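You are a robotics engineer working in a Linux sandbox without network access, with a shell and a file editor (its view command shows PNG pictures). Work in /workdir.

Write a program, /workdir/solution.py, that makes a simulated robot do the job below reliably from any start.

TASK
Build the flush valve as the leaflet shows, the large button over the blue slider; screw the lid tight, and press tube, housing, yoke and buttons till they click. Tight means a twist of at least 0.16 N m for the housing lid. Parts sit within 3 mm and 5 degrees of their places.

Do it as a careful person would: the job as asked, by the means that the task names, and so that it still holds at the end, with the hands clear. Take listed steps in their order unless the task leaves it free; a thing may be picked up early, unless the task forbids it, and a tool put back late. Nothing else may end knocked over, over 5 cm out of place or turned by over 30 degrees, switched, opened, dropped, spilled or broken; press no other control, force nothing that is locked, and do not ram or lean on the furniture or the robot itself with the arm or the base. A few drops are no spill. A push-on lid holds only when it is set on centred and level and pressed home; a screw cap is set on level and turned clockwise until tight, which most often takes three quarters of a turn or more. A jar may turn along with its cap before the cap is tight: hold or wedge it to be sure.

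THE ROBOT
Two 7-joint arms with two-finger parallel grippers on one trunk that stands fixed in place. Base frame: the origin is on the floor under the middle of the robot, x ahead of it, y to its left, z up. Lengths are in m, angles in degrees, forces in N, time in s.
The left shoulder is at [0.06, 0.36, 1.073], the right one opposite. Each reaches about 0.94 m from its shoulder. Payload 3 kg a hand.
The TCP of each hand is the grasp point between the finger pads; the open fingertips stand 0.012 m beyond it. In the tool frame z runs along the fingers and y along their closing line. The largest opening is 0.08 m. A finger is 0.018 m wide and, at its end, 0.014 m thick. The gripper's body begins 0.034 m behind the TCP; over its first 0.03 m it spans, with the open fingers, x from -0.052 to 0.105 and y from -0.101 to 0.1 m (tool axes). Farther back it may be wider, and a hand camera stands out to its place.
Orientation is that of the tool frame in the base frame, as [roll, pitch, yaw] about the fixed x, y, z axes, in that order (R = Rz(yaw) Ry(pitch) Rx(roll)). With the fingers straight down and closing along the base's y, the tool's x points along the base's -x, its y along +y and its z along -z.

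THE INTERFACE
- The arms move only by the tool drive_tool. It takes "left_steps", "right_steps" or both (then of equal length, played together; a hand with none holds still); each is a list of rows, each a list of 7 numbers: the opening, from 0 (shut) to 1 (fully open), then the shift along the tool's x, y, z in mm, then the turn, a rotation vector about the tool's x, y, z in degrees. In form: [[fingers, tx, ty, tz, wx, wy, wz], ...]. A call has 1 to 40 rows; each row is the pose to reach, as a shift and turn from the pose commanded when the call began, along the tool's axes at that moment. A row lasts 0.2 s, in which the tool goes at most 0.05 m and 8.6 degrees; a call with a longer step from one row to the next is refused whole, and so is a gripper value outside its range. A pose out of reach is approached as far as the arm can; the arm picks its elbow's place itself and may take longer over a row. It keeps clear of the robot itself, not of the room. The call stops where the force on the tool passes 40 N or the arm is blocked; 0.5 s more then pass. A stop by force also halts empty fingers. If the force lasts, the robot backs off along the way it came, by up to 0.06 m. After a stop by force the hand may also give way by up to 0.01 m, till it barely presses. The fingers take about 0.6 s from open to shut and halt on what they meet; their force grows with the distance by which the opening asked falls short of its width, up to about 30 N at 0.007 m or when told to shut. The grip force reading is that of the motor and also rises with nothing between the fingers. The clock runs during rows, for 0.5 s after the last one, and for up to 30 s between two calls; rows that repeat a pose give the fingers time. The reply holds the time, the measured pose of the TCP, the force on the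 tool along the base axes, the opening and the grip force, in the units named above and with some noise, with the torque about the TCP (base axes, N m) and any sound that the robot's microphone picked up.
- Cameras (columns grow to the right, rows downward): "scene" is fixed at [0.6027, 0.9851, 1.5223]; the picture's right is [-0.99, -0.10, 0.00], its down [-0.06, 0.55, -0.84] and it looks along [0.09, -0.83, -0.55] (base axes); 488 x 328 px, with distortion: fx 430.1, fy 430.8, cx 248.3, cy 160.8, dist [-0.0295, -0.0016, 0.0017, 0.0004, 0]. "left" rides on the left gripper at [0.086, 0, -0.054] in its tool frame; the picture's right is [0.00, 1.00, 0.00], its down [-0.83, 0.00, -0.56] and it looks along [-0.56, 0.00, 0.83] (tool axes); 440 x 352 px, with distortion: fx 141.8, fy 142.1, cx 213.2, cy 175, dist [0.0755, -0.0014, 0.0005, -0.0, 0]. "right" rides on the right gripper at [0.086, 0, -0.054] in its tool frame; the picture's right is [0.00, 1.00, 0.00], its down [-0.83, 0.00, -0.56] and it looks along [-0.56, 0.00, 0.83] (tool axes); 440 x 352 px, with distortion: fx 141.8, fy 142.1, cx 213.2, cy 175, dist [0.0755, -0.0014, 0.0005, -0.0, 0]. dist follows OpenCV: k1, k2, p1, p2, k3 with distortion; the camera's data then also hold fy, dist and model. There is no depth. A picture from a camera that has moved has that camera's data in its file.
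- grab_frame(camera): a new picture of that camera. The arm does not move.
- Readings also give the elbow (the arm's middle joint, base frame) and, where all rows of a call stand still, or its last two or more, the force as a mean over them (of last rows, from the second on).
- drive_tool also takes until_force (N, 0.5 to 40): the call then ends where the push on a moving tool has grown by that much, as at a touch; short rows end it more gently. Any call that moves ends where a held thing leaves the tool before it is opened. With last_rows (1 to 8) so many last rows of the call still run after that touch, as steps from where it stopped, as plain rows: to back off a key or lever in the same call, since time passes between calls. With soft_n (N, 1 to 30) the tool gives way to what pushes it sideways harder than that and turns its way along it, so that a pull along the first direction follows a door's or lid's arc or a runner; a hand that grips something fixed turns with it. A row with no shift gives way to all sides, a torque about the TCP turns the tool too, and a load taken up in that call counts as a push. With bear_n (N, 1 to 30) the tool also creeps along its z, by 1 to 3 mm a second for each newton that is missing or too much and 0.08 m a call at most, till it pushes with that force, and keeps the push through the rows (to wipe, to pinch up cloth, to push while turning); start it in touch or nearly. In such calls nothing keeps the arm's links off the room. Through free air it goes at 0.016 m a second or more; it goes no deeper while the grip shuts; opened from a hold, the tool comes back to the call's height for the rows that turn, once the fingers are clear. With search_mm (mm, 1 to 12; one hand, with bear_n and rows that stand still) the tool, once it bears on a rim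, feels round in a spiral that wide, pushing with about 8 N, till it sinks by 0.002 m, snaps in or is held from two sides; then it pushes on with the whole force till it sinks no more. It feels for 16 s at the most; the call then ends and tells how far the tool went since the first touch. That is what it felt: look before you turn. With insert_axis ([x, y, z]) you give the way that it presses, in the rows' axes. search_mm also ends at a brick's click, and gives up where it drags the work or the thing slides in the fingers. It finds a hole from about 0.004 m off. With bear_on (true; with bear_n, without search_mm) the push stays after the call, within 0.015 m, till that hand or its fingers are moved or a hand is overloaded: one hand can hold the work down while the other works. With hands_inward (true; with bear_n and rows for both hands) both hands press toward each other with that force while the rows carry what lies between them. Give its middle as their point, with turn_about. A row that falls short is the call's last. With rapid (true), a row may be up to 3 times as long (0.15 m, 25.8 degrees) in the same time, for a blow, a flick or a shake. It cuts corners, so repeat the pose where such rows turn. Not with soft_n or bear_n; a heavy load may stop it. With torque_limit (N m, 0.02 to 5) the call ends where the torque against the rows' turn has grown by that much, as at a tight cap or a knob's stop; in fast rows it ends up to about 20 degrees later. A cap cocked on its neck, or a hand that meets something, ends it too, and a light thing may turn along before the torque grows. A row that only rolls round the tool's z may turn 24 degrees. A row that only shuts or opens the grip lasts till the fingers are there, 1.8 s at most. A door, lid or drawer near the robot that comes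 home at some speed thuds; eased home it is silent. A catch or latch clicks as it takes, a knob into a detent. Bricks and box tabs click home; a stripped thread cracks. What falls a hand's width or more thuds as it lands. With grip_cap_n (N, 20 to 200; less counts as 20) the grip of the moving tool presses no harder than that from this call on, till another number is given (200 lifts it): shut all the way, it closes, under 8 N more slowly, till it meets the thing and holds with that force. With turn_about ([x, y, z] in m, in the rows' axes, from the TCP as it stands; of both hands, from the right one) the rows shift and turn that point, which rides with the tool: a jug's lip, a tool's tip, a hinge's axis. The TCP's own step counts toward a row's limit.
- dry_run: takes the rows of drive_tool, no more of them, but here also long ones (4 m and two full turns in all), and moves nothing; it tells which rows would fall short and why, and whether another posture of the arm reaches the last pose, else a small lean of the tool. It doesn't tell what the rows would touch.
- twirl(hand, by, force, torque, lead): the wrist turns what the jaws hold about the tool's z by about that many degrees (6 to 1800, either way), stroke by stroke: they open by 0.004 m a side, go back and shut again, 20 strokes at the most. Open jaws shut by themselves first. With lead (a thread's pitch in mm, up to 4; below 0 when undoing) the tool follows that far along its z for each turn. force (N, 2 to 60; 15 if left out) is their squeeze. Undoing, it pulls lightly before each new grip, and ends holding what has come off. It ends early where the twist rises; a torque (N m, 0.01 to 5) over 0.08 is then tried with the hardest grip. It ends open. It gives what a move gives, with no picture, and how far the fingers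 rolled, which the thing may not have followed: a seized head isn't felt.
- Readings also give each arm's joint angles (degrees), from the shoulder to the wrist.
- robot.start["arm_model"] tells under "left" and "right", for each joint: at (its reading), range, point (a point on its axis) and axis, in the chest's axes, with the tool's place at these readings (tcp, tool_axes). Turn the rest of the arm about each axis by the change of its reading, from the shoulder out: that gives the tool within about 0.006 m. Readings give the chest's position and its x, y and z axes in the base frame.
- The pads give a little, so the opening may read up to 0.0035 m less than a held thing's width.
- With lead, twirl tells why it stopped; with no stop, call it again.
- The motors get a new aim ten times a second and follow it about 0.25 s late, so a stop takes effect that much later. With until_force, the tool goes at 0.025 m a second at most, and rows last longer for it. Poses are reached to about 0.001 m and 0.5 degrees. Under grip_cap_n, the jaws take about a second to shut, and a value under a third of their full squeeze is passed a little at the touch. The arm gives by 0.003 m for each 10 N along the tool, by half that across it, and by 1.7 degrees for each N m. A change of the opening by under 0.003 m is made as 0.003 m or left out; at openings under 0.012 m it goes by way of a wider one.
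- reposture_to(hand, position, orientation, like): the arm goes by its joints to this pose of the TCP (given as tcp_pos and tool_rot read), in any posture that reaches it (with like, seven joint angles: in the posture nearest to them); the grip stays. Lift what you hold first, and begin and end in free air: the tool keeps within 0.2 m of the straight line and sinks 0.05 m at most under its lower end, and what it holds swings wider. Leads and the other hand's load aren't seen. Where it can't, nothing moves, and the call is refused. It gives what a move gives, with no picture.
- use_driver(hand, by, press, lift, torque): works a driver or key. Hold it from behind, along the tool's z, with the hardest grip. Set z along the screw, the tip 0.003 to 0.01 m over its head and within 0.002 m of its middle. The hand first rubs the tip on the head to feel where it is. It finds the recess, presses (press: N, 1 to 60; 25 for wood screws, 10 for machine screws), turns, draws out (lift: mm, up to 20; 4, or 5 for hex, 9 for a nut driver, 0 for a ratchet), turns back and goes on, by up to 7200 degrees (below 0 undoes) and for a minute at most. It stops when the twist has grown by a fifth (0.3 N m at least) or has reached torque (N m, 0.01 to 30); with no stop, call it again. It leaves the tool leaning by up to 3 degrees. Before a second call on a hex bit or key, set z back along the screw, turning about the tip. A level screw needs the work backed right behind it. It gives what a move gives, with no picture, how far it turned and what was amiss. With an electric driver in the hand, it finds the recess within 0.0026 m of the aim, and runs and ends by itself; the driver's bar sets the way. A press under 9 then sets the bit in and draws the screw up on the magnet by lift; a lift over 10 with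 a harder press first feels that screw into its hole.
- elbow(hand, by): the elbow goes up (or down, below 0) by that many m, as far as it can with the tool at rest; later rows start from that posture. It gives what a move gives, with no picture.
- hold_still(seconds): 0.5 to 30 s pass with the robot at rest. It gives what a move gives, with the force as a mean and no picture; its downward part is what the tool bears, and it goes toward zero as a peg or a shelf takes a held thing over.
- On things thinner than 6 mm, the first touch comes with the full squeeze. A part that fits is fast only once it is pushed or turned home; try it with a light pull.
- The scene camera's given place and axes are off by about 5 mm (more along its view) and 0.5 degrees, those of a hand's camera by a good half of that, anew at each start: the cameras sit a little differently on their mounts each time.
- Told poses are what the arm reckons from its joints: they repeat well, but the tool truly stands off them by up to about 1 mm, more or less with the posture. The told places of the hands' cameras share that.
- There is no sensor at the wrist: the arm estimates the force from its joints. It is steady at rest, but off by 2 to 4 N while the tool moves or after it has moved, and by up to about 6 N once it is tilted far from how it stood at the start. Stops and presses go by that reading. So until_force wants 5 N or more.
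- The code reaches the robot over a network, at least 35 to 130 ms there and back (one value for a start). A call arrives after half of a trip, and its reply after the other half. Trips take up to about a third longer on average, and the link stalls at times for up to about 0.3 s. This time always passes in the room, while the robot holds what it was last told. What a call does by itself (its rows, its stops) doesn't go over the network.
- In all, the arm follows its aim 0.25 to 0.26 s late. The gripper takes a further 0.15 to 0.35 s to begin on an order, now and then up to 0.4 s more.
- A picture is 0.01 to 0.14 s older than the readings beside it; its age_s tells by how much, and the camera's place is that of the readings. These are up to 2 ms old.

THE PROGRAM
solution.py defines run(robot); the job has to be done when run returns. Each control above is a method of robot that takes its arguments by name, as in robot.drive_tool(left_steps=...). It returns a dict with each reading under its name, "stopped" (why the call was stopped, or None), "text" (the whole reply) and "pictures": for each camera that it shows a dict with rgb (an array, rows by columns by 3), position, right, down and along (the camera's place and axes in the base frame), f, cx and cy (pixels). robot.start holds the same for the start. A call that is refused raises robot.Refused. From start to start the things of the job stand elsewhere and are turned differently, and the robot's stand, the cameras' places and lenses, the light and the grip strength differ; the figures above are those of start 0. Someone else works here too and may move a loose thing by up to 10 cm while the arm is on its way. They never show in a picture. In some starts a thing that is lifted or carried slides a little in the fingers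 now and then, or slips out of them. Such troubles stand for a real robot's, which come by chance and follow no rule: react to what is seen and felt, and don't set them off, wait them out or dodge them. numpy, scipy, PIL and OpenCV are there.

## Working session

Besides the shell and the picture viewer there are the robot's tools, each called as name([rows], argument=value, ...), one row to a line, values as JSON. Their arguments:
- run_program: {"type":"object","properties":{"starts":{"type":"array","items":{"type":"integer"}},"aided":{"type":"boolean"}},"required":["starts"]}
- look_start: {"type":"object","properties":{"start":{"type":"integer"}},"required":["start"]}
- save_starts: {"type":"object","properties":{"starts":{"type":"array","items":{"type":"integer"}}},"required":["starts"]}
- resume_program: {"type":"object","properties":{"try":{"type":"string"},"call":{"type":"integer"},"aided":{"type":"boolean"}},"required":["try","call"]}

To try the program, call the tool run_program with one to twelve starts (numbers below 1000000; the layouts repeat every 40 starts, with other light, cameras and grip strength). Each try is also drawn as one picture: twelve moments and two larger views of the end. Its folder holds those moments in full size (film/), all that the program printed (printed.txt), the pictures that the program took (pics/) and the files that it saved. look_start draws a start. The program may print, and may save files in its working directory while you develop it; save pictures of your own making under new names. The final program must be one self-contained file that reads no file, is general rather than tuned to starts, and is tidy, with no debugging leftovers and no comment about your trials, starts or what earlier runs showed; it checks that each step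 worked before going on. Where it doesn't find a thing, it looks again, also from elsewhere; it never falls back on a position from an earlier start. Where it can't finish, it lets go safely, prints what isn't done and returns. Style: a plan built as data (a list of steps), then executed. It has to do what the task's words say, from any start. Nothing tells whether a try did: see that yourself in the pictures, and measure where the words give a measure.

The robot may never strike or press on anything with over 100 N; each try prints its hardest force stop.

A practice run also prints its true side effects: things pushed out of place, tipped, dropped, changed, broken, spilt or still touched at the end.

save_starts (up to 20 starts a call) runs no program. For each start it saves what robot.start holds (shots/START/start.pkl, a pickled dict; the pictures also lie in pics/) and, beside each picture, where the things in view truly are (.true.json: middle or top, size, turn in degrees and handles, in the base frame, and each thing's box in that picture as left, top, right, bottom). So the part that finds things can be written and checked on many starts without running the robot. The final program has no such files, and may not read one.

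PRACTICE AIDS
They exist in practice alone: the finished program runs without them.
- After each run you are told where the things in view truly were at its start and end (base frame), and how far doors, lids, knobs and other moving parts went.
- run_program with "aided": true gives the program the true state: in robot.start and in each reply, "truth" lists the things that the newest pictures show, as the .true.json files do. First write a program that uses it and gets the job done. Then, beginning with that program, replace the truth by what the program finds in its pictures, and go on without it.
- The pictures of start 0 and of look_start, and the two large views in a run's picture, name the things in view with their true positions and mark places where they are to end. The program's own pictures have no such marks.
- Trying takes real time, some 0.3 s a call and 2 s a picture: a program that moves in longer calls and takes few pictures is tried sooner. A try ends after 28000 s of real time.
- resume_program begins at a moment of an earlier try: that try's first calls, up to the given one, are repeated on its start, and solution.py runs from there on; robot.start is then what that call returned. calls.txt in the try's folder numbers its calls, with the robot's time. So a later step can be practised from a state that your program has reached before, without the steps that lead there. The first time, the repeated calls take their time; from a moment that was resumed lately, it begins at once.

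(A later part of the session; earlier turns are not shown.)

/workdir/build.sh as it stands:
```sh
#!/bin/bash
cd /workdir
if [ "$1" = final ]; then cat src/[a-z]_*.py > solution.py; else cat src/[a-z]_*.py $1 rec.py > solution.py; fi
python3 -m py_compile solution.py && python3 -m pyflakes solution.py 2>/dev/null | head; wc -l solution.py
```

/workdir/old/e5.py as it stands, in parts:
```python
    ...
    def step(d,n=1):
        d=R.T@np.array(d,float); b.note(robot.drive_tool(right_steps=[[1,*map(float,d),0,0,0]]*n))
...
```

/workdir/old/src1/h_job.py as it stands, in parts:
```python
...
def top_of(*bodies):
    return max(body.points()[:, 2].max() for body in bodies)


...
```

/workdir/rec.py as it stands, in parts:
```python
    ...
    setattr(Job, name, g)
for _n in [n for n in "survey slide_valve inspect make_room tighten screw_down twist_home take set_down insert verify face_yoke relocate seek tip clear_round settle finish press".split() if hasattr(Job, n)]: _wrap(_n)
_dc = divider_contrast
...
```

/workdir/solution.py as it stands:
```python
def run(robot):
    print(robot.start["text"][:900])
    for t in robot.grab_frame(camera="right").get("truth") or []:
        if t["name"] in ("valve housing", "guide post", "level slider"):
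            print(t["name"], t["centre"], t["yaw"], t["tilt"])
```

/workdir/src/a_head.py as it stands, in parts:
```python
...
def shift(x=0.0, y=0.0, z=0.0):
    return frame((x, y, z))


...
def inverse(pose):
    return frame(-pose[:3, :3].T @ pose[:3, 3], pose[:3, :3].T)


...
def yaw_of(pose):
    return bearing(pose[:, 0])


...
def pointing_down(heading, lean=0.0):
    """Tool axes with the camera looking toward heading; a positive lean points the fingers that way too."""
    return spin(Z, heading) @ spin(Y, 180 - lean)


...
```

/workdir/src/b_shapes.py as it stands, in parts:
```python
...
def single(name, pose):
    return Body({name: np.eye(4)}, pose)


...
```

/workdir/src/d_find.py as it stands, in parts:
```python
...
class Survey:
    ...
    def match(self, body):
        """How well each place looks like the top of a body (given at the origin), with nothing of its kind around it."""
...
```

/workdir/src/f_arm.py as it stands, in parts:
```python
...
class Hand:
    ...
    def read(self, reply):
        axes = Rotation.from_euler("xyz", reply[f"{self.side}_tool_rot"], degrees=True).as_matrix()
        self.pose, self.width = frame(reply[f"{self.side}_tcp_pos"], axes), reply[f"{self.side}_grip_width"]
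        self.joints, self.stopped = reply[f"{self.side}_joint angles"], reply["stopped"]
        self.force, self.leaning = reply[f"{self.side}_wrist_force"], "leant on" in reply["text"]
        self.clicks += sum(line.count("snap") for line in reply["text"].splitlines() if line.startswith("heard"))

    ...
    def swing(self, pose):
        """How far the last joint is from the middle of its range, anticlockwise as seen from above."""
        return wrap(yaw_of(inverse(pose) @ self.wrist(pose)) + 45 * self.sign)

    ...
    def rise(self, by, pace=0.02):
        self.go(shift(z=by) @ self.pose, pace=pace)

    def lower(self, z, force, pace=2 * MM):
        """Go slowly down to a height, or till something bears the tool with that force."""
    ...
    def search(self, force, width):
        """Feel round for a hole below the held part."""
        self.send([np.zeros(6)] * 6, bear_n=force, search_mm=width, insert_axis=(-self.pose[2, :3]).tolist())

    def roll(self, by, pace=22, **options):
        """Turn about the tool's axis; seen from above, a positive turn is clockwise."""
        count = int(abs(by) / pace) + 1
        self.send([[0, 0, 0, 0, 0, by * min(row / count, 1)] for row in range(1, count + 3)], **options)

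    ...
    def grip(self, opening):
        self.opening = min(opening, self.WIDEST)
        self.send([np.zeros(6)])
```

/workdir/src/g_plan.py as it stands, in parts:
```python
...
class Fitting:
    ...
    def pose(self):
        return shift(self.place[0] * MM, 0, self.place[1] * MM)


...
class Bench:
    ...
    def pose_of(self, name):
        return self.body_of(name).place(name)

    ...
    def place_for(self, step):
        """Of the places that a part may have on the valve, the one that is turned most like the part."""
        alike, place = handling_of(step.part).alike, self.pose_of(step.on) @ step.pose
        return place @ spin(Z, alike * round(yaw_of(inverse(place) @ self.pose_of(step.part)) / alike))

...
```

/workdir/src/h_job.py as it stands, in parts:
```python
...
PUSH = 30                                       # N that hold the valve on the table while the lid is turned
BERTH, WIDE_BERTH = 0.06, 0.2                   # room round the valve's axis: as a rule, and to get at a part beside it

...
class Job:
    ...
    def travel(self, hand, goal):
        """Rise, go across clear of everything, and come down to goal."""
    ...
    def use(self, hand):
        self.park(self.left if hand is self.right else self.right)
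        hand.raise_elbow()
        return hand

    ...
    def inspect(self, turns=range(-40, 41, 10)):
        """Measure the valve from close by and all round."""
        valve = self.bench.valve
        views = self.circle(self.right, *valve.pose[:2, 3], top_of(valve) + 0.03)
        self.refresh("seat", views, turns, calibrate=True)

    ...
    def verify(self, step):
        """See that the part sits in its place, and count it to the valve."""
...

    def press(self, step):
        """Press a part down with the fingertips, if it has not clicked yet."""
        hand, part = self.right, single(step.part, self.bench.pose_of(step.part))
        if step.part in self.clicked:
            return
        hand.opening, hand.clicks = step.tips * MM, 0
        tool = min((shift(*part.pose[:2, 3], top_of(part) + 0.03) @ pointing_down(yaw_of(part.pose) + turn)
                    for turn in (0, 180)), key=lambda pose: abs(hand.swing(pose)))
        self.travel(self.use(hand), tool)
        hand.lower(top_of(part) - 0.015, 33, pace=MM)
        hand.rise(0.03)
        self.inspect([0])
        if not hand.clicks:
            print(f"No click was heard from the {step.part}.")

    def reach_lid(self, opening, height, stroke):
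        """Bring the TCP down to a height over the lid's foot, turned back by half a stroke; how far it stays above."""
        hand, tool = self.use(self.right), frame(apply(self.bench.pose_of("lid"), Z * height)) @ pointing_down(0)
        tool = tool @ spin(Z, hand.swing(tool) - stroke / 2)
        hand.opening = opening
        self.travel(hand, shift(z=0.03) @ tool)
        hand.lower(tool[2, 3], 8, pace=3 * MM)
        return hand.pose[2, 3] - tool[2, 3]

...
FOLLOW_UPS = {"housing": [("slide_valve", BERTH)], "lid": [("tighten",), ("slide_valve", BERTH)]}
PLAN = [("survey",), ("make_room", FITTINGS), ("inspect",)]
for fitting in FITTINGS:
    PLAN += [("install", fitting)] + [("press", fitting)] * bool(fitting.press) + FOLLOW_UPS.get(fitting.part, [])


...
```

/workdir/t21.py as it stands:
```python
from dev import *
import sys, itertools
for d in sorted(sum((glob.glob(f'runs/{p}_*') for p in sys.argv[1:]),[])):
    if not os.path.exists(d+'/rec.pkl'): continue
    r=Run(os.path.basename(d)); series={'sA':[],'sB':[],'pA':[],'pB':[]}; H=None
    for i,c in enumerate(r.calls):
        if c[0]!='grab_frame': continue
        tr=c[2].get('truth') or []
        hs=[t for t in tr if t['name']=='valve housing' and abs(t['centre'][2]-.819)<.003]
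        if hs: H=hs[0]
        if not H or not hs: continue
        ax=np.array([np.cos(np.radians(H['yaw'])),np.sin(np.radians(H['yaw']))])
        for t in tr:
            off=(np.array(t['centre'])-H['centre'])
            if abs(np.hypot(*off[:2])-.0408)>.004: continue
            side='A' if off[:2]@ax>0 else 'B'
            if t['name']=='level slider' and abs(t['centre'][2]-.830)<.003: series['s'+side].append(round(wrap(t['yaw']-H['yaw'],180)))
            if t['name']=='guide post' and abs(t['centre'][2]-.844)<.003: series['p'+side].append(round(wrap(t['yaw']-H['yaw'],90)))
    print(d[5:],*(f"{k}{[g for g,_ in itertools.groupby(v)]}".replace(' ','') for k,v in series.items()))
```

resume_program(try="039_start140", call=323, aided=true)

```text
start 140: the program ran to its end; ended at 644 s after 1 calls; force stops 0; side effects: valve green is still touched; picture: runs/043_start140/film.png
truly, at the start (base frame, m): valve seat middle [0.713, -0.087, 0.761], turned -64.0 degrees; valve seal middle [0.621, 0.072, 0.748], turned -101.0 degrees; ring float middle [0.665, 0.164, 0.757], turned -110.0 degrees; guide post middle [0.89, -0.31, 0.788], turned -121.0 degrees; level slider middle [0.563, -0.207, 0.752], turned -66.0 degrees; guide post middle [0.862, -0.356, 0.788], turned -121.0 degrees; level slider middle [0.574, -0.332, 0.752], turned -79.0 degrees; lift tube middle [0.922, -0.257, 0.804], turned -121.0 degrees; valve housing middle [0.716, 0.065, 0.785], turned -103.0 degrees; housing lid middle [0.678, 0.243, 0.748], turned -94.0 degrees; button yoke middle [0.72, -0.428, 0.752], turned -97.0 degrees; large push button middle [0.712, -0.202, 0.749], turned -85.0 degrees; small push button middle [0.789, -0.289, 0.749], turned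 -119.0 degrees; valve leaflet middle [0.957, 0.051, 0.873], turned -86.0 degrees
truly, at the end (base frame, m): valve seat middle [0.723, -0.076, 0.761], turned -137.0 degrees; guide post middle [0.753, -0.048, 0.844], turned -46.0 degrees; level slider middle [0.754, -0.048, 0.83], turned -136.0 degrees; guide post middle [0.693, -0.103, 0.844], turned -137.0 degrees; level slider middle [0.693, -0.103, 0.842], turned -137.0 degrees; lift tube middle [0.723, -0.075, 0.826], turned 178.0 degrees; valve housing middle [0.723, -0.076, 0.819], turned -137.0 degrees; housing lid middle [0.723, -0.076, 0.86], turned 174.0 degrees; button yoke middle [0.72, -0.428, 0.752], turned -97.0 degrees; large push button middle [0.712, -0.202, 0.749], turned -85.0 degrees; small push button middle [0.789, -0.289, 0.749], turned -119.0 degrees; valve leaflet middle [0.957, 0.051, 0.873], turned -86.0 degrees; post stand middle [0.892, -0.307, 0.754], turned -121.0 degrees; worn cartridge middle [0.815, 0.92, 0.777], turned -110.0 degrees
clock: 643.5
left_tcp_pos: [0.6291, 0.5996, 1.0007]
left_tool_rot: [-179.9, 24.9, 90.0]
left_wrist_force: [-2.1, -1.6, -1.5]
left_wrist_torque: [-0.19, -0.08, 0.09]
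left_grip_width: 0.08
left_grip_force: 0.0
left_joint angles: [-45.7, 23.8, 19.4, 97.8, 15.0, 72.0, -123.3]
left_elbow: [0.2181, 0.4831, 1.331]
right_tcp_pos: [0.6925, -0.1034, 0.8537]
right_tool_rot: [-180.0, 0.7, -137.1]
right_wrist_force: [0.5, -1.3, 1.8]
right_wrist_torque: [0.07, -0.06, 0.12]
right_grip_width: 0.0252
right_grip_force: 41.1
right_joint angles: [9.9, 39.3, 14.0, 96.0, -12.0, 45.6, -13.8]
right_elbow: [0.3151, -0.295, 1.2671]
right joints allow a turn about the tool's z of: [160.0, -220.0]
chest position: [-0.0001, -0.0, 1.0729]
chest axes: [[1.0, 0.0, 0.0], [0.0, 1.0, 0.0], [0.0, 0.0, 1.0]]
guide post [0.753, -0.048, 0.844] -46.0 0
level slider [0.754, -0.048, 0.83] -136.0 0
guide post [0.693, -0.103, 0.844] -137.0 1
level slider [0.693, -0.103, 0.842] -137.0 1
valve housing [0.723, -0.076, 0.819] -137.0 0
```

```bash
cd /workdir; cat > t23.py <<'EOF'
import glob,re,numpy as np
E=[]
for f in sorted(glob.glob('runs/0[234]*/trace.txt')):
    if int(f.split('/')[1][:3])<28: continue
    inv=False
    for l in open(f):
        if l.startswith('VERIFY'): inv='slider' in l
        elif l[0].isupper(): inv=False
        elif inv and re.match(r'  fit\d+ v\d+x3 (blue|green) slider',l):
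            m=re.search(r'\]\[(\S+), (\S+), (\S+)\] sc(\S+) err.* yaw(\S+) ',l)
            if m:
                e=(float(m[5])+90)%180-90; E.append((float(m[3]),e,float(m[4])))
                if abs(float(m[3]))>1.6 or abs(e)>1: print(f[5:18],l[:150].strip())
E=np.array(E); print(len(E),E.std(0),np.abs(E).max(0))
EOF
python3 t23.py
```

```text
028_start70/t fit214 v320x3 blue slider at[0.7537, 0.0014, 0.8183] -125.7 t0 moved[0.2, 0.3, -0.2][-0.2, 0.2, 1.8] sc0.77 err[-0.3, 1.3, 0.1] yaw1 tilt0
028_start71/t fit225 v354x3 blue slider at[0.7427, 0.0071, 0.8181] -119.8 t0 moved[0.4, 0.8, -0.4][-0.0, 0.4, 3.2] sc0.85 err[1.6, -0.0, -0.1] yaw3 tilt0
028_start73/t fit279 v446x3 blue slider at[0.7499, -0.0896, 0.8183] -168.6 t0 moved[-0.1, -0.5, -0.2][0.1, -0.3, 2.1] sc0.77 err[-0.0, -0.6, 0.1] yaw1 tilt0
029_start78/t fit259 v396x3 green slider at[0.7046, -0.0178, 0.8173] -178.2 t0 moved[-0.6, -0.1, -1.2][0.1, 0.3, 1.7] sc0.95 err[-0.4, 0.2, -0.9] yaw1 tilt0
029_start89/t fit214 v314x3 blue slider at[0.6422, -0.1171, 0.8184] -131.5 t0 moved[-0.2, -0.1, -0.1][-0.1, 0.1, -0.3] sc0.77 err[0.2, -0.1, 0.2] yaw-2 tilt0
032_start102/ fit325 v350x3 blue slider at[0.7407, -0.013, 0.8182] -136.0 t0 moved[0.6, 0.3, -0.3][0.1, -0.1, 0.7] sc0.80 err[0.7, 0.0, 0.0] yaw2 tilt0
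92 [0.74080692 0.73141756 0.0548226 ] [3.2  3.   0.95]
```

```bash
cd /workdir; cp -r src old/src4; python3 - <<'EOF'
p='src/h_job.py'; s=open(p).read()
old=s[s.index('    def press(self, step):'):s.index('    def reach_lid(')]
new='''    def hover_over(self, part, opening):
        """Bring the right hand over a part, with its jaws square to it."""
        hand, hand.opening = self.use(self.right), opening
        tools = (shift(*part.pose[:2, 3], top_of(self.bench.valve) + 0.03) @ pointing_down(yaw_of(part.pose) + turn) for turn in (0, 180))
        self.travel(hand, min(tools, key=lambda pose: abs(hand.swing(pose))))
        return hand

    def press(self, step):
        """Press a part down with the fingertips, if it has not clicked yet."""
        if step.part in self.clicked:
            return
        part = single(step.part, self.bench.pose_of(step.part))
        hand = self.hover_over(part, step.tips * MM)
        hand.clicks = 0
        hand.lower(top_of(part) - 0.015, 33, pace=MM)
        hand.rise(0.03)
        self.inspect([0])
        if not hand.clicks:
            print(f"No click was heard from the {step.part}.")

    def square(self, step):
        """A slider may turn as it drops: pinch its top, as low as its post lets the hand come, till it stands square."""
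        for _ in range(4):
            part, width = single(step.part, self.bench.place_for(step)), 2 * SHAPES[step.part][0].outer[1]
            if abs(yaw_of(inverse(part.pose) @ self.bench.pose_of(step.part))) < SQUARE:
                return
            hand = self.hover_over(part, width + PLAY)
            hand.lower(top_of(part) + 8.5 * MM, 6, pace=3 * MM)
            hand.grip(0)
            hand.grip(width + PLAY)
            hand.rise(0.03, pace=0.01)
            self.verify(step)
        print(f"The {step.part} may not stand square.")

'''
s=s.replace(old,new)
s=s.replace('''BERTH, WIDE_BERTH =''','''SQUARE = 2.5                                    # degrees by which a slider may be seen turned from its place
BERTH, WIDE_BERTH =''')
s=s.replace('''    PLAN += [("install", fitting)] + [("press", fitting)] * bool(fitting.press) + FOLLOW_UPS.get(fitting.part, [])
''','''    wanted = {"install": True, "press": fitting.press, "square": "slider" in fitting.part}
    PLAN += [(action, fitting) for action in wanted if wanted[action]] + FOLLOW_UPS.get(fitting.part, [])
''')
open(p,'w').write(s)
p='rec.py'; s=open(p).read(); s=s.replace('finish press"','finish press square hover_over"'); open(p,'w').write(s)
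EOF
cat > exp/twist.py <<'EOF'


# dev: let the sliders go turned
_plain_release = Job.release
def _release(self, hand):
    (name,) = hand.load.parts
    if "slider" in name and hand.pose[2, 3] > 0.84:
        hand.roll(6 if "blue" in name else -6)
    return _plain_release(self, hand)
Job.release = _release
EOF
./build.sh exp/twist.py; awk 'length>130' src/*.py
```

```text
1719 solution.py
        tools = (shift(*part.pose[:2, 3], top_of(self.bench.valve) + 0.03) @ pointing_down(yaw_of(part.pose) + turn) for turn in (0, 180))
```

```bash
cd /workdir; python3 - <<'EOF'
p='src/h_job.py'; s=open(p).read()
old=s[s.index('    def hover_over('):s.index('    def press(self')]
new='''    def hover_over(self, part, opening):
        """Bring the right hand over a part, with its jaws square to it."""
        hand, place = self.use(self.right), shift(*part.pose[:2, 3], top_of(part) + 0.03)
        tools, hand.opening = [place @ pointing_down(yaw_of(part.pose) + turn) for turn in (0, 180)], opening
        self.travel(hand, min(tools, key=lambda pose: abs(hand.swing(pose))))
        return hand

'''
s=s.replace(old,new); open(p,'w').write(s)
EOF
./build.sh exp/twist.py; awk 'length>130' src/*.py
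```

```text
1719 solution.py
```

run_program(starts=[113,114,115,116], aided=true)

```text
start 113: the program ran to its end; ended at 1033 s after 519 calls; force stops 0; side effects: none; picture: runs/044_start113/film.png
truly, at the start (base frame, m): valve seat middle [0.679, -0.11, 0.761], turned -118.0 degrees; valve seal middle [0.675, 0.014, 0.748], turned -80.0 degrees; ring float middle [0.618, 0.161, 0.757], turned -105.0 degrees; guide post middle [0.817, -0.271, 0.788], turned -101.0 degrees; level slider middle [0.712, -0.248, 0.752], turned -73.0 degrees; guide post middle [0.807, -0.324, 0.788], turned -101.0 degrees; level slider middle [0.624, -0.346, 0.752], turned -83.0 degrees; lift tube middle [0.828, -0.21, 0.804], turned -101.0 degrees; valve housing middle [0.778, 0.136, 0.785], turned -62.0 degrees; housing lid middle [0.62, 0.279, 0.748], turned -70.0 degrees; button yoke middle [0.727, -0.462, 0.752], turned -58.0 degrees; large push button middle [0.795, -0.129, 0.749], turned -97.0 degrees; small push button middle [0.595, -0.224, 0.749], turned -87.0 degrees; post stand middle [0.817, -0.267, 0.754], turned -101.0 degrees
truly, at the end (base frame, m): valve seat middle [0.687, -0.102, 0.761], turned 171.0 degrees; guide post middle [0.727, -0.109, 0.844], turned -11.0 degrees; level slider middle [0.727, -0.109, 0.83], turned 170.0 degrees; guide post middle [0.647, -0.095, 0.844], turned -99.0 degrees; level slider middle [0.647, -0.095, 0.83], turned 171.0 degrees; lift tube middle [0.687, -0.102, 0.826], turned -159.0 degrees; valve housing middle [0.687, -0.102, 0.819], turned -9.0 degrees; housing lid middle [0.687, -0.102, 0.86], turned -170.0 degrees; button yoke middle [0.687, -0.102, 0.889], turned 169.0 degrees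; large push button middle [0.7, -0.104, 0.902], turned -10.0 degrees; small push button middle [0.67, -0.099, 0.902], turned -11.0 degrees; worn cartridge middle [0.815, 0.92, 0.777], turned -110.0 degrees
install housing: the housing is not where it was

start 114: the program ran to its end; ended at 881 s after 473 calls; force stops 0; side effects: none; picture: runs/044_start114/film.png
truly, at the start (base frame, m): valve seat middle [0.688, -0.044, 0.761], turned -109.0 degrees; valve seal middle [0.719, 0.104, 0.748], turned -74.0 degrees; ring float middle [0.583, 0.165, 0.757], turned -92.0 degrees; guide post middle [0.841, -0.35, 0.788], turned -109.0 degrees; level slider middle [0.627, -0.225, 0.752], turned -133.0 degrees; guide post middle [0.823, -0.401, 0.788], turned -109.0 degrees; level slider middle [0.66, -0.268, 0.752], turned -87.0 degrees; lift tube middle [0.862, -0.292, 0.804], turned -109.0 degrees; valve housing middle [0.836, 0.117, 0.785], turned -70.0 degrees; housing lid middle [0.71, 0.209, 0.748], turned -114.0 degrees; button yoke middle [0.63, -0.434, 0.752], turned -90.0 degrees; large push button middle [0.745, -0.169, 0.749], turned -76.0 degrees; small push button middle [0.71, -0.313, 0.749], turned -108.0 degrees
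truly, at the end (base frame, m): valve seat middle [0.697, -0.034, 0.761], turned 180.0 degrees; valve seal middle [0.697, -0.034, 0.782], turned -151.0 degrees; ring float middle [0.697, -0.034, 0.813], turned 179.0 degrees; guide post middle [0.738, -0.034, 0.844], turned 0.0 degrees; level slider middle [0.738, -0.034, 0.83], turned 180.0 degrees; guide post middle [0.657, -0.035, 0.844], turned -90.0 degrees; level slider middle [0.657, -0.035, 0.83], turned 180.0 degrees; lift tube middle [0.697, -0.034, 0.826], turned -165.0 degrees; valve housing middle [0.697, -0.034, 0.819], turned 179.0 degrees; housing lid middle [0.697, -0.034, 0.86], turned 155.0 degrees; button yoke middle [0.697, -0.034, 0.889], turned -179.0 degrees; large push button middle [0.71, -0.034, 0.902], turned 2.0 degrees; small push button middle [0.679, -0.035, 0.902], turned -179.0 degrees; post stand middle [0.842, -0.346, 0.754], turned -109.0 degrees

start 115: the program ran to its end; ended at 865 s after 465 calls; force stops 0; side effects: none; picture: runs/044_start115/film.png
truly, at the start (base frame, m): valve seat middle [0.692, -0.109, 0.761], turned -96.0 degrees; valve seal middle [0.58, -0.029, 0.748], turned -112.0 degrees; ring float middle [0.569, 0.044, 0.757], turned -94.0 degrees; guide post middle [0.871, -0.351, 0.788], turned -127.0 degrees; level slider middle [0.585, -0.098, 0.752], turned -109.0 degrees; guide post middle [0.838, -0.394, 0.788], turned -127.0 degrees; level slider middle [0.569, -0.3, 0.752], turned -102.0 degrees; lift tube middle [0.908, -0.302, 0.804], turned -127.0 degrees; valve housing middle [0.754, 0.058, 0.785], turned -107.0 degrees; housing lid middle [0.678, 0.223, 0.748], turned -129.0 degrees; button yoke middle [0.721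, -0.42, 0.752], turned -97.0 degrees; large push button middle [0.756, -0.217, 0.749], turned -83.0 degrees; small push button middle [0.651, -0.221, 0.749], turned -73.0 degrees; post stand middle [0.873, -0.348, 0.754], turned -127.0 degrees
truly, at the end (base frame, m): valve seat middle [0.699, -0.105, 0.761], turned -168.0 degrees; valve seal middle [0.699, -0.104, 0.782], turned 169.0 degrees; ring float middle [0.699, -0.104, 0.813], turned 173.0 degrees; level slider middle [0.739, -0.096, 0.83], turned -168.0 degrees; guide post middle [0.659, -0.113, 0.844], turned -78.0 degrees; level slider middle [0.66, -0.114, 0.83], turned -168.0 degrees; lift tube middle [0.699, -0.104, 0.826], turned 176.0 degrees; valve housing middle [0.699, -0.105, 0.819], turned -168.0 degrees; housing lid middle [0.699, -0.105, 0.86], turned 137.0 degrees; button yoke middle [0.699, -0.105, 0.889], turned -168.0 degrees; large push button middle [0.712, -0.102, 0.902], turned 12.0 degrees; small push button middle [0.682, -0.108, 0.902], turned -168.0 degrees; post stand middle [0.873, -0.348, 0.754], turned -127.0 degrees; worn cartridge middle [0.815, 0.92, 0.777], turned -110.0 degrees

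start 116: the program ran to its end; ended at 1064 s after 539 calls; force stops 0; side effects: none; picture: runs/044_start116/film.png
truly, at the start (base frame, m): valve seat middle [0.749, -0.094, 0.761], turned -83.0 degrees; valve seal middle [0.598, 0.017, 0.748], turned -124.0 degrees; ring float middle [0.729, 0.179, 0.757], turned -94.0 degrees; guide post middle [0.829, -0.279, 0.788], turned -120.0 degrees; level slider middle [0.632, -0.139, 0.752], turned -69.0 degrees; guide post middle [0.802, -0.326, 0.788], turned -120.0 degrees; level slider middle [0.594, -0.209, 0.752], turned -54.0 degrees; lift tube middle [0.86, -0.226, 0.804], turned -120.0 degrees; valve housing middle [0.852, 0.068, 0.785], turned -97.0 degrees; housing lid middle [0.834, 0.27, 0.748], turned -123.0 degrees; button yoke middle [0.72, -0.446, 0.752], turned -128.0 degrees; large push button middle [0.68, -0.201, 0.749], turned -95.0 degrees; small push button middle [0.701, -0.249, 0.749], turned -112.0 degrees; post stand middle [0.831, -0.276, 0.754], turned -120.0 degrees
truly, at the end (base frame, m): valve seat middle [0.705, -0.094, 0.761], turned -148.0 degrees; level slider middle [0.74, -0.073, 0.83], turned -148.0 degrees; guide post middle [0.669, -0.115, 0.844], turned -60.0 degrees; level slider middle [0.669, -0.115, 0.83], turned -150.0 degrees; lift tube middle [0.704, -0.094, 0.826], turned -179.0 degrees; valve housing middle [0.705, -0.094, 0.819], turned -149.0 degrees; housing lid middle [0.705, -0.094, 0.86], turned 133.0 degrees; button yoke middle [0.705, -0.094, 0.889], turned -149.0 degrees; large push button middle [0.715, -0.087, 0.902], turned -149.0 degrees; small push button middle [0.689, -0.103, 0.902], turned -149.0 degrees; worn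 cartridge middle [0.815, 0.92, 0.777], turned -110.0 degrees
inspect: the seat is not where it was
```

```bash
cd /workdir; python3 t21.py 044; for s in 113 114; do awk '/^SQUARE/{p=1} /^(TAKE|FACE)/{p=0} p' runs/044_start$s/trace.txt | cut -c1-200 | grep -v "seat\.\.\|cam " | head -40; done
```

```text
044_start113 sA[-6,-1,0,-1] sB[4,2,1,0] pA[0,-2,-1,0,-1,-2] pB[0,4,3,2,1,0]
044_start114 sA[6,1] sB[-4,1] pA[0,5,1] pB[0,-1,0,1]
044_start115 sA[4,-1,0] sB[-7,1,0] pA[0,1,-1,0] pB[0,-1,-2,1,0]
044_start116 sA[5,-1,0,-1] sB[-6,2,1] pA[0,5,-1,0,-1] pB[0,1,0]
SQUARE blue slider cpu112
HOVER_OVER   cpu112
   #372 t775 r n19  p[0.7098, -0.1055, 0.9136] F[0.1, 0.2, -1.2] Tz-0.01 w0.0332 q36,7,-5,54,-39  
   #373 t779 r n15  p[0.7256, -0.1096, 0.8724] F[1.0, 3.4, -2.1] Tz0.09 w0.0332 q42,-5,4,51,28  
   #374 t781 r n8 {'until_force': 6} p[0.7258, -0.1095, 0.8509] F[2.3, 3.7, -0.4] Tz0.18 w0.0332 q44,-5,4,49,28  
   #375 t782 r n1  p[0.7258, -0.1094, 0.851] F[2.3, 3.8, -0.4] Tz0.2 w0.0251 q44,-5,4,49,28  
   #376 t783 r n1  p[0.7258, -0.1095, 0.851] F[2.3, 3.4, -0.4] Tz0.19 w0.0329 q44,-5,4,49,28  
   #377 t785 r n6  p[0.7259, -0.1094, 0.8803] F[1.5, 2.5, -1.2] Tz-0.02 w0.0329 q41,-5,4,52,28  
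VERIFY blue slider cpu112
   #378 t788 r n12  p[0.685, -0.1017, 0.9143] F[0.4, 1.2, -0.2] Tz-0.03 w0.0329 q33,-14,10,52,69  
   #380 t790 r n8  p[0.6848, -0.1015, 0.9141] F[1.2, 0.9, -0.1] Tz-0.07 w0.0329 q32,7,-5,51,-41  
   #382 t793 r n8  p[0.6849, -0.102, 0.9139] F[1.7, 2.2, 0.3] Tz0.03 w0.0329 q35,27,-19,53,-154  
  fit675 v383x3 blue slider at[0.7255, -0.1094, 0.8186] 170.4 t0 moved[0.2, -0.2, 0.1][-0.1, -0.2, 0.4] sc0.83 err[-0.4, -0.4, 0.4] yaw0 tilt0 
SQUARE green slider cpu115
HOVER_OVER   cpu115
   #409 t841 r n1 {'hand': 'right', 'by': 0.15} p[0.6849, -0.1022, 0.914] F[0.7, 2.6, -1.1] Tz0.14 w0.0332 q33,16,-11,52,-158  
   #410 t845 r n19  p[0.66, -0.0981, 0.9139] F[2.8, 1.9, 1.2] Tz0.07 w0.0332 q28,-5,3,48,-42  
   #411 t849 r n15  p[0.6448, -0.0954, 0.8722] F[1.7, 2.0, 0.3] Tz0.06 w0.0332 q32,-16,12,44,26  
   #412 t851 r n8 {'until_force': 6} p[0.6448, -0.0953, 0.8509] F[0.6, 2.4, -2.3] Tz0.09 w0.0332 q34,-15,13,42,25  
   #413 t852 r n1  p[0.6448, -0.0953, 0.8509] F[0.4, 2.4, -2.2] Tz0.09 w0.0251 q34,-15,13,42,25  
   #414 t854 r n1  p[0.6448, -0.0953, 0.8509] F[0.4, 2.5, -2.3] Tz0.09 w0.0332 q34,-15,13,42,25  
   #415 t856 r n6  p[0.6445, -0.0953, 0.8807] F[1.2, 0.5, -1.7] Tz-0.11 w0.0332 q31,-16,12,45,26  
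VERIFY green slider cpu115
   #416 t858 r n12  p[0.6851, -0.1019, 0.9138] F[-1.0, 2.8, -0.4] Tz-0.01 w0.0332 q34,-23,16,53,65  
   #418 t861 r n8  p[0.6855, -0.1023, 0.9143] F[0.8, 0.2, -0.4] Tz0.15 w0.0332 q32,-2,2,51,-46  
   #420 t863 r n8  p[0.6854, -0.1019, 0.9142] F[2.7, 2.6, -2.0] Tz0.06 w0.0332 q33,18,-12,52,-158  
  fit693 v421x3 green slider at[0.6466, -0.0954, 0.8179] 172.0 t0 moved[-0.1, -0.6, -0.6][0.1, 0.4, 2.1] sc0.82 err[-80.5, 14.6, -0.3] yaw2 tilt0 
HOVER_OVER   cpu115
   #422 t868 r n19  p[0.6606, -0.0976, 0.9137] F[2.2, 1.4, -1.2] Tz0.03 w0.0332 q29,-3,2,49,-40  
   #423 t872 r n15  p[0.6468, -0.0949, 0.8723] F[1.3, 0.1, -0.7] Tz0.07 w0.0332 q32,-14,11,44,28  
   #424 t874 r n8 {'until_force': 6} p[0.6468, -0.0948, 0.8503] F[-1.0, 0.8, -0.4] Tz0.07 w0.0332 q34,-14,12,42,27  
   #425 t875 r n1  p[0.6468, -0.0949, 0.8503] F[-0.9, 0.8, -0.7] Tz0.06 w0.0251 q34,-14,12,42,27  
   #426 t876 r n1  p[0.6468, -0.0949, 0.8503] F[-1.0, 0.8, -0.8] Tz0.06 w0.0329 q34,-14,12,42,27  
   #427 t878 r n6  p[0.6466, -0.0947, 0.8802] F[2.6, 2.7, -0.7] Tz-0.03 w0.0329 q31,-14,11,45,28  
VERIFY green slider cpu115
   #428 t881 r n12  p[0.6871, -0.102, 0.9137] F[0.6, 1.4, -1.6] Tz0.01 w0.0329 q35,-23,16,53,65  
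   #430 t884 r n8  p[0.6875, -0.102, 0.9138] F[0.6, 1.0, -0.4] Tz-0.06 w0.0329 q32,-2,2,52,-46  
   #432 t886 r n8  p[0.6873, -0.1017, 0.9135] F[0.9, -0.5, 0.9] Tz-0.02 w0.0329 q34,18,-13,52,-157  
  fit695 v433x3 green slider at[0.6466, -0.0947, 0.8173] 170.9 t0 moved[0.0, -0.2, -1.2][0.2, 0.4, 1.4] sc0.77 err[-80.4, 15.3, -0.9] yaw1 tilt0 
SQUARE blue slider cpu59
HOVER_OVER   cpu59
   #347 t665 r n19  p[0.7236, -0.0353, 0.9149] F[0.4, -1.7, 1.4] Tz0.3 w0.0325 q44,5,-4,60,-38  
   #348 t669 r n14  p[0.7366, -0.035, 0.8719] F[0.5, -0.7, 4.1] Tz0.26 w0.0325 q50,-8,7,57,23  
   #349 t671 r n8 {'until_force': 6} p[0.7364, -0.0351, 0.85] F[-1.6, -1.7, 1.5] Tz0.39 w0.0325 q52,-7,7,55,23  
   #350 t672 r n1  p[0.7364, -0.0351, 0.85] F[-1.6, -1.6, 1.7] Tz0.39 w0.0248 q52,-7,7,55,23  
   #351 t673 r n1  p[0.7364, -0.0351, 0.85] F[-1.5, -1.7, 1.5] Tz0.39 w0.0329 q52,-7,7,55,23  
   #352 t675 r n6  p[0.7369, -0.0348, 0.8801] F[-0.7, -0.8, 0.6] Tz0.45 w0.0329 q49,-7,7,58,23  
VERIFY blue slider cpu59
   #353 t678 r n13  p[0.6963, -0.035, 0.9143] F[-0.7, 0.8, 2.7] Tz0.3 w0.0329 q40,-16,12,57,68  
   #355 t680 r n8  p[0.696, -0.035, 0.9146] F[0.0, -1.2, 2.9] Tz0.27 w0.0329 q39,5,-4,56,-43  
   #357 t682 r n8  p[0.696, -0.0354, 0.9139] F[0.6, 1.4, 0.3] Tz0.31 w0.0329 q42,26,-21,59,-154  
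  fit247 v358x3 blue slider at[0.7374, -0.0349, 0.819] 179.6 t0 moved[0.1, -0.0, 0.5][-0.2, -0.1, -0.3] sc0.79 err[0.4, 0.1, 0.8] yaw-0 tilt0 
SQUARE green slider cpu61
HOVER_OVER   cpu61
   #382 t730 r n19  p[0.6707, -0.0352, 0.9144] F[-0.6, -1.6, 0.5] Tz0.33 w0.0332 q35,12,-8,54,-34  
   #383 t733 r n14  p[0.6551, -0.0359, 0.8716] F[0.2, -1.2, 0.6] Tz0.46 w0.0332 q36,1,-1,47,28  
   #384 t735 r n8 {'until_force': 6} p[0.6552, -0.036, 0.851] F[-1.9, -0.5, 1.3] Tz0.39 w0.0332 q38,1,-1,45,28  
   #385 t736 r n1  p[0.6552, -0.036, 0.851] F[-1.7, -0.6, 1.6] Tz0.41 w0.0248 q38,1,-1,45,28  
   #386 t738 r n1  p[0.6552, -0.036, 0.851] F[-1.9, -0.6, 1.4] Tz0.41 w0.0329 q38,1,-1,45,28  
   #387 t739 r n6  p[0.655, -0.0351, 0.8804] F[-1.5, 0.0, 1.3] Tz0.22 w0.0329 q35,1,-1,48,29  
VERIFY green slider cpu61
   #388 t742 r n13  p[0.6967, -0.0358, 0.9143] F[-1.7, 0.0, 1.4] Tz0.27 w0.0329 q39,-10,7,56,71  
   #390 t745 r n8  p[0.6961, -0.0351, 0.9138] F[-1.4, -1.1, 1.2] Tz0.25 w0.0329 q39,12,-10,56,-40  
   #392 t747 r n8  p[0.6962, -0.0351, 0.9139] F[-0.8, -1.1, 2.6] Tz0.28 w0.0329 q44,33,-26,59,-151  
  fit265 v393x3 green slider at[0.6561, -0.0357, 0.8176] -179.7 t1 moved[0.2, 0.3, -0.9][0.2, 0.6, -1.0] sc0.79 err[-0.0, -0.6, -0.6] yaw0 tilt0 
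```

```bash
cd /workdir; ./build.sh final; cp solution.py old/final2.py; diff old/final1.py solution.py
```

```text
1611 solution.py
1061a1062
> SQUARE = 2.5                                    # degrees by which a slider may be seen turned from its place
1464a1466,1472
>     def hover_over(self, part, opening):
>         """Bring the right hand over a part, with its jaws square to it."""
>         hand, place = self.use(self.right), shift(*part.pose[:2, 3], top_of(part) + 0.03)
>         tools, hand.opening = [place @ pointing_down(yaw_of(part.pose) + turn) for turn in (0, 180)], opening
>         self.travel(hand, min(tools, key=lambda pose: abs(hand.swing(pose))))
>         return hand
> 
1467d1474
<         hand, part = self.right, single(step.part, self.bench.pose_of(step.part))
1470,1473c1477,1479
<         hand.opening, hand.clicks = step.tips * MM, 0
<         tool = min((shift(*part.pose[:2, 3], top_of(part) + 0.03) @ pointing_down(yaw_of(part.pose) + turn)
<                     for turn in (0, 180)), key=lambda pose: abs(hand.swing(pose)))
<         self.travel(self.use(hand), tool)
---
>         part = single(step.part, self.bench.pose_of(step.part))
>         hand = self.hover_over(part, step.tips * MM)
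>         hand.clicks = 0
1479a1486,1499
>     def square(self, step):
>         """A slider may turn as it drops: pinch its top, as low as its post lets the hand come, till it stands square."""
>         for _ in range(4):
>             part, width = single(step.part, self.bench.place_for(step)), 2 * SHAPES[step.part][0].outer[1]
>             if abs(yaw_of(inverse(part.pose) @ self.bench.pose_of(step.part))) < SQUARE:
>                 return
>             hand = self.hover_over(part, width + PLAY)
>             hand.lower(top_of(part) + 8.5 * MM, 6, pace=3 * MM)
>             hand.grip(0)
>             hand.grip(width + PLAY)
>             hand.rise(0.03, pace=0.01)
>             self.verify(step)
>         print(f"The {step.part} may not stand square.")
> 
1577c1597,1598
<     PLAN += [("install", fitting)] + [("press", fitting)] * bool(fitting.press) + FOLLOW_UPS.get(fitting.part, [])
---
>     wanted = {"install": True, "press": fitting.press, "square": "slider" in fitting.part}
>     PLAN += [(action, fitting) for action in wanted if wanted[action]] + FOLLOW_UPS.get(fitting.part, [])
```

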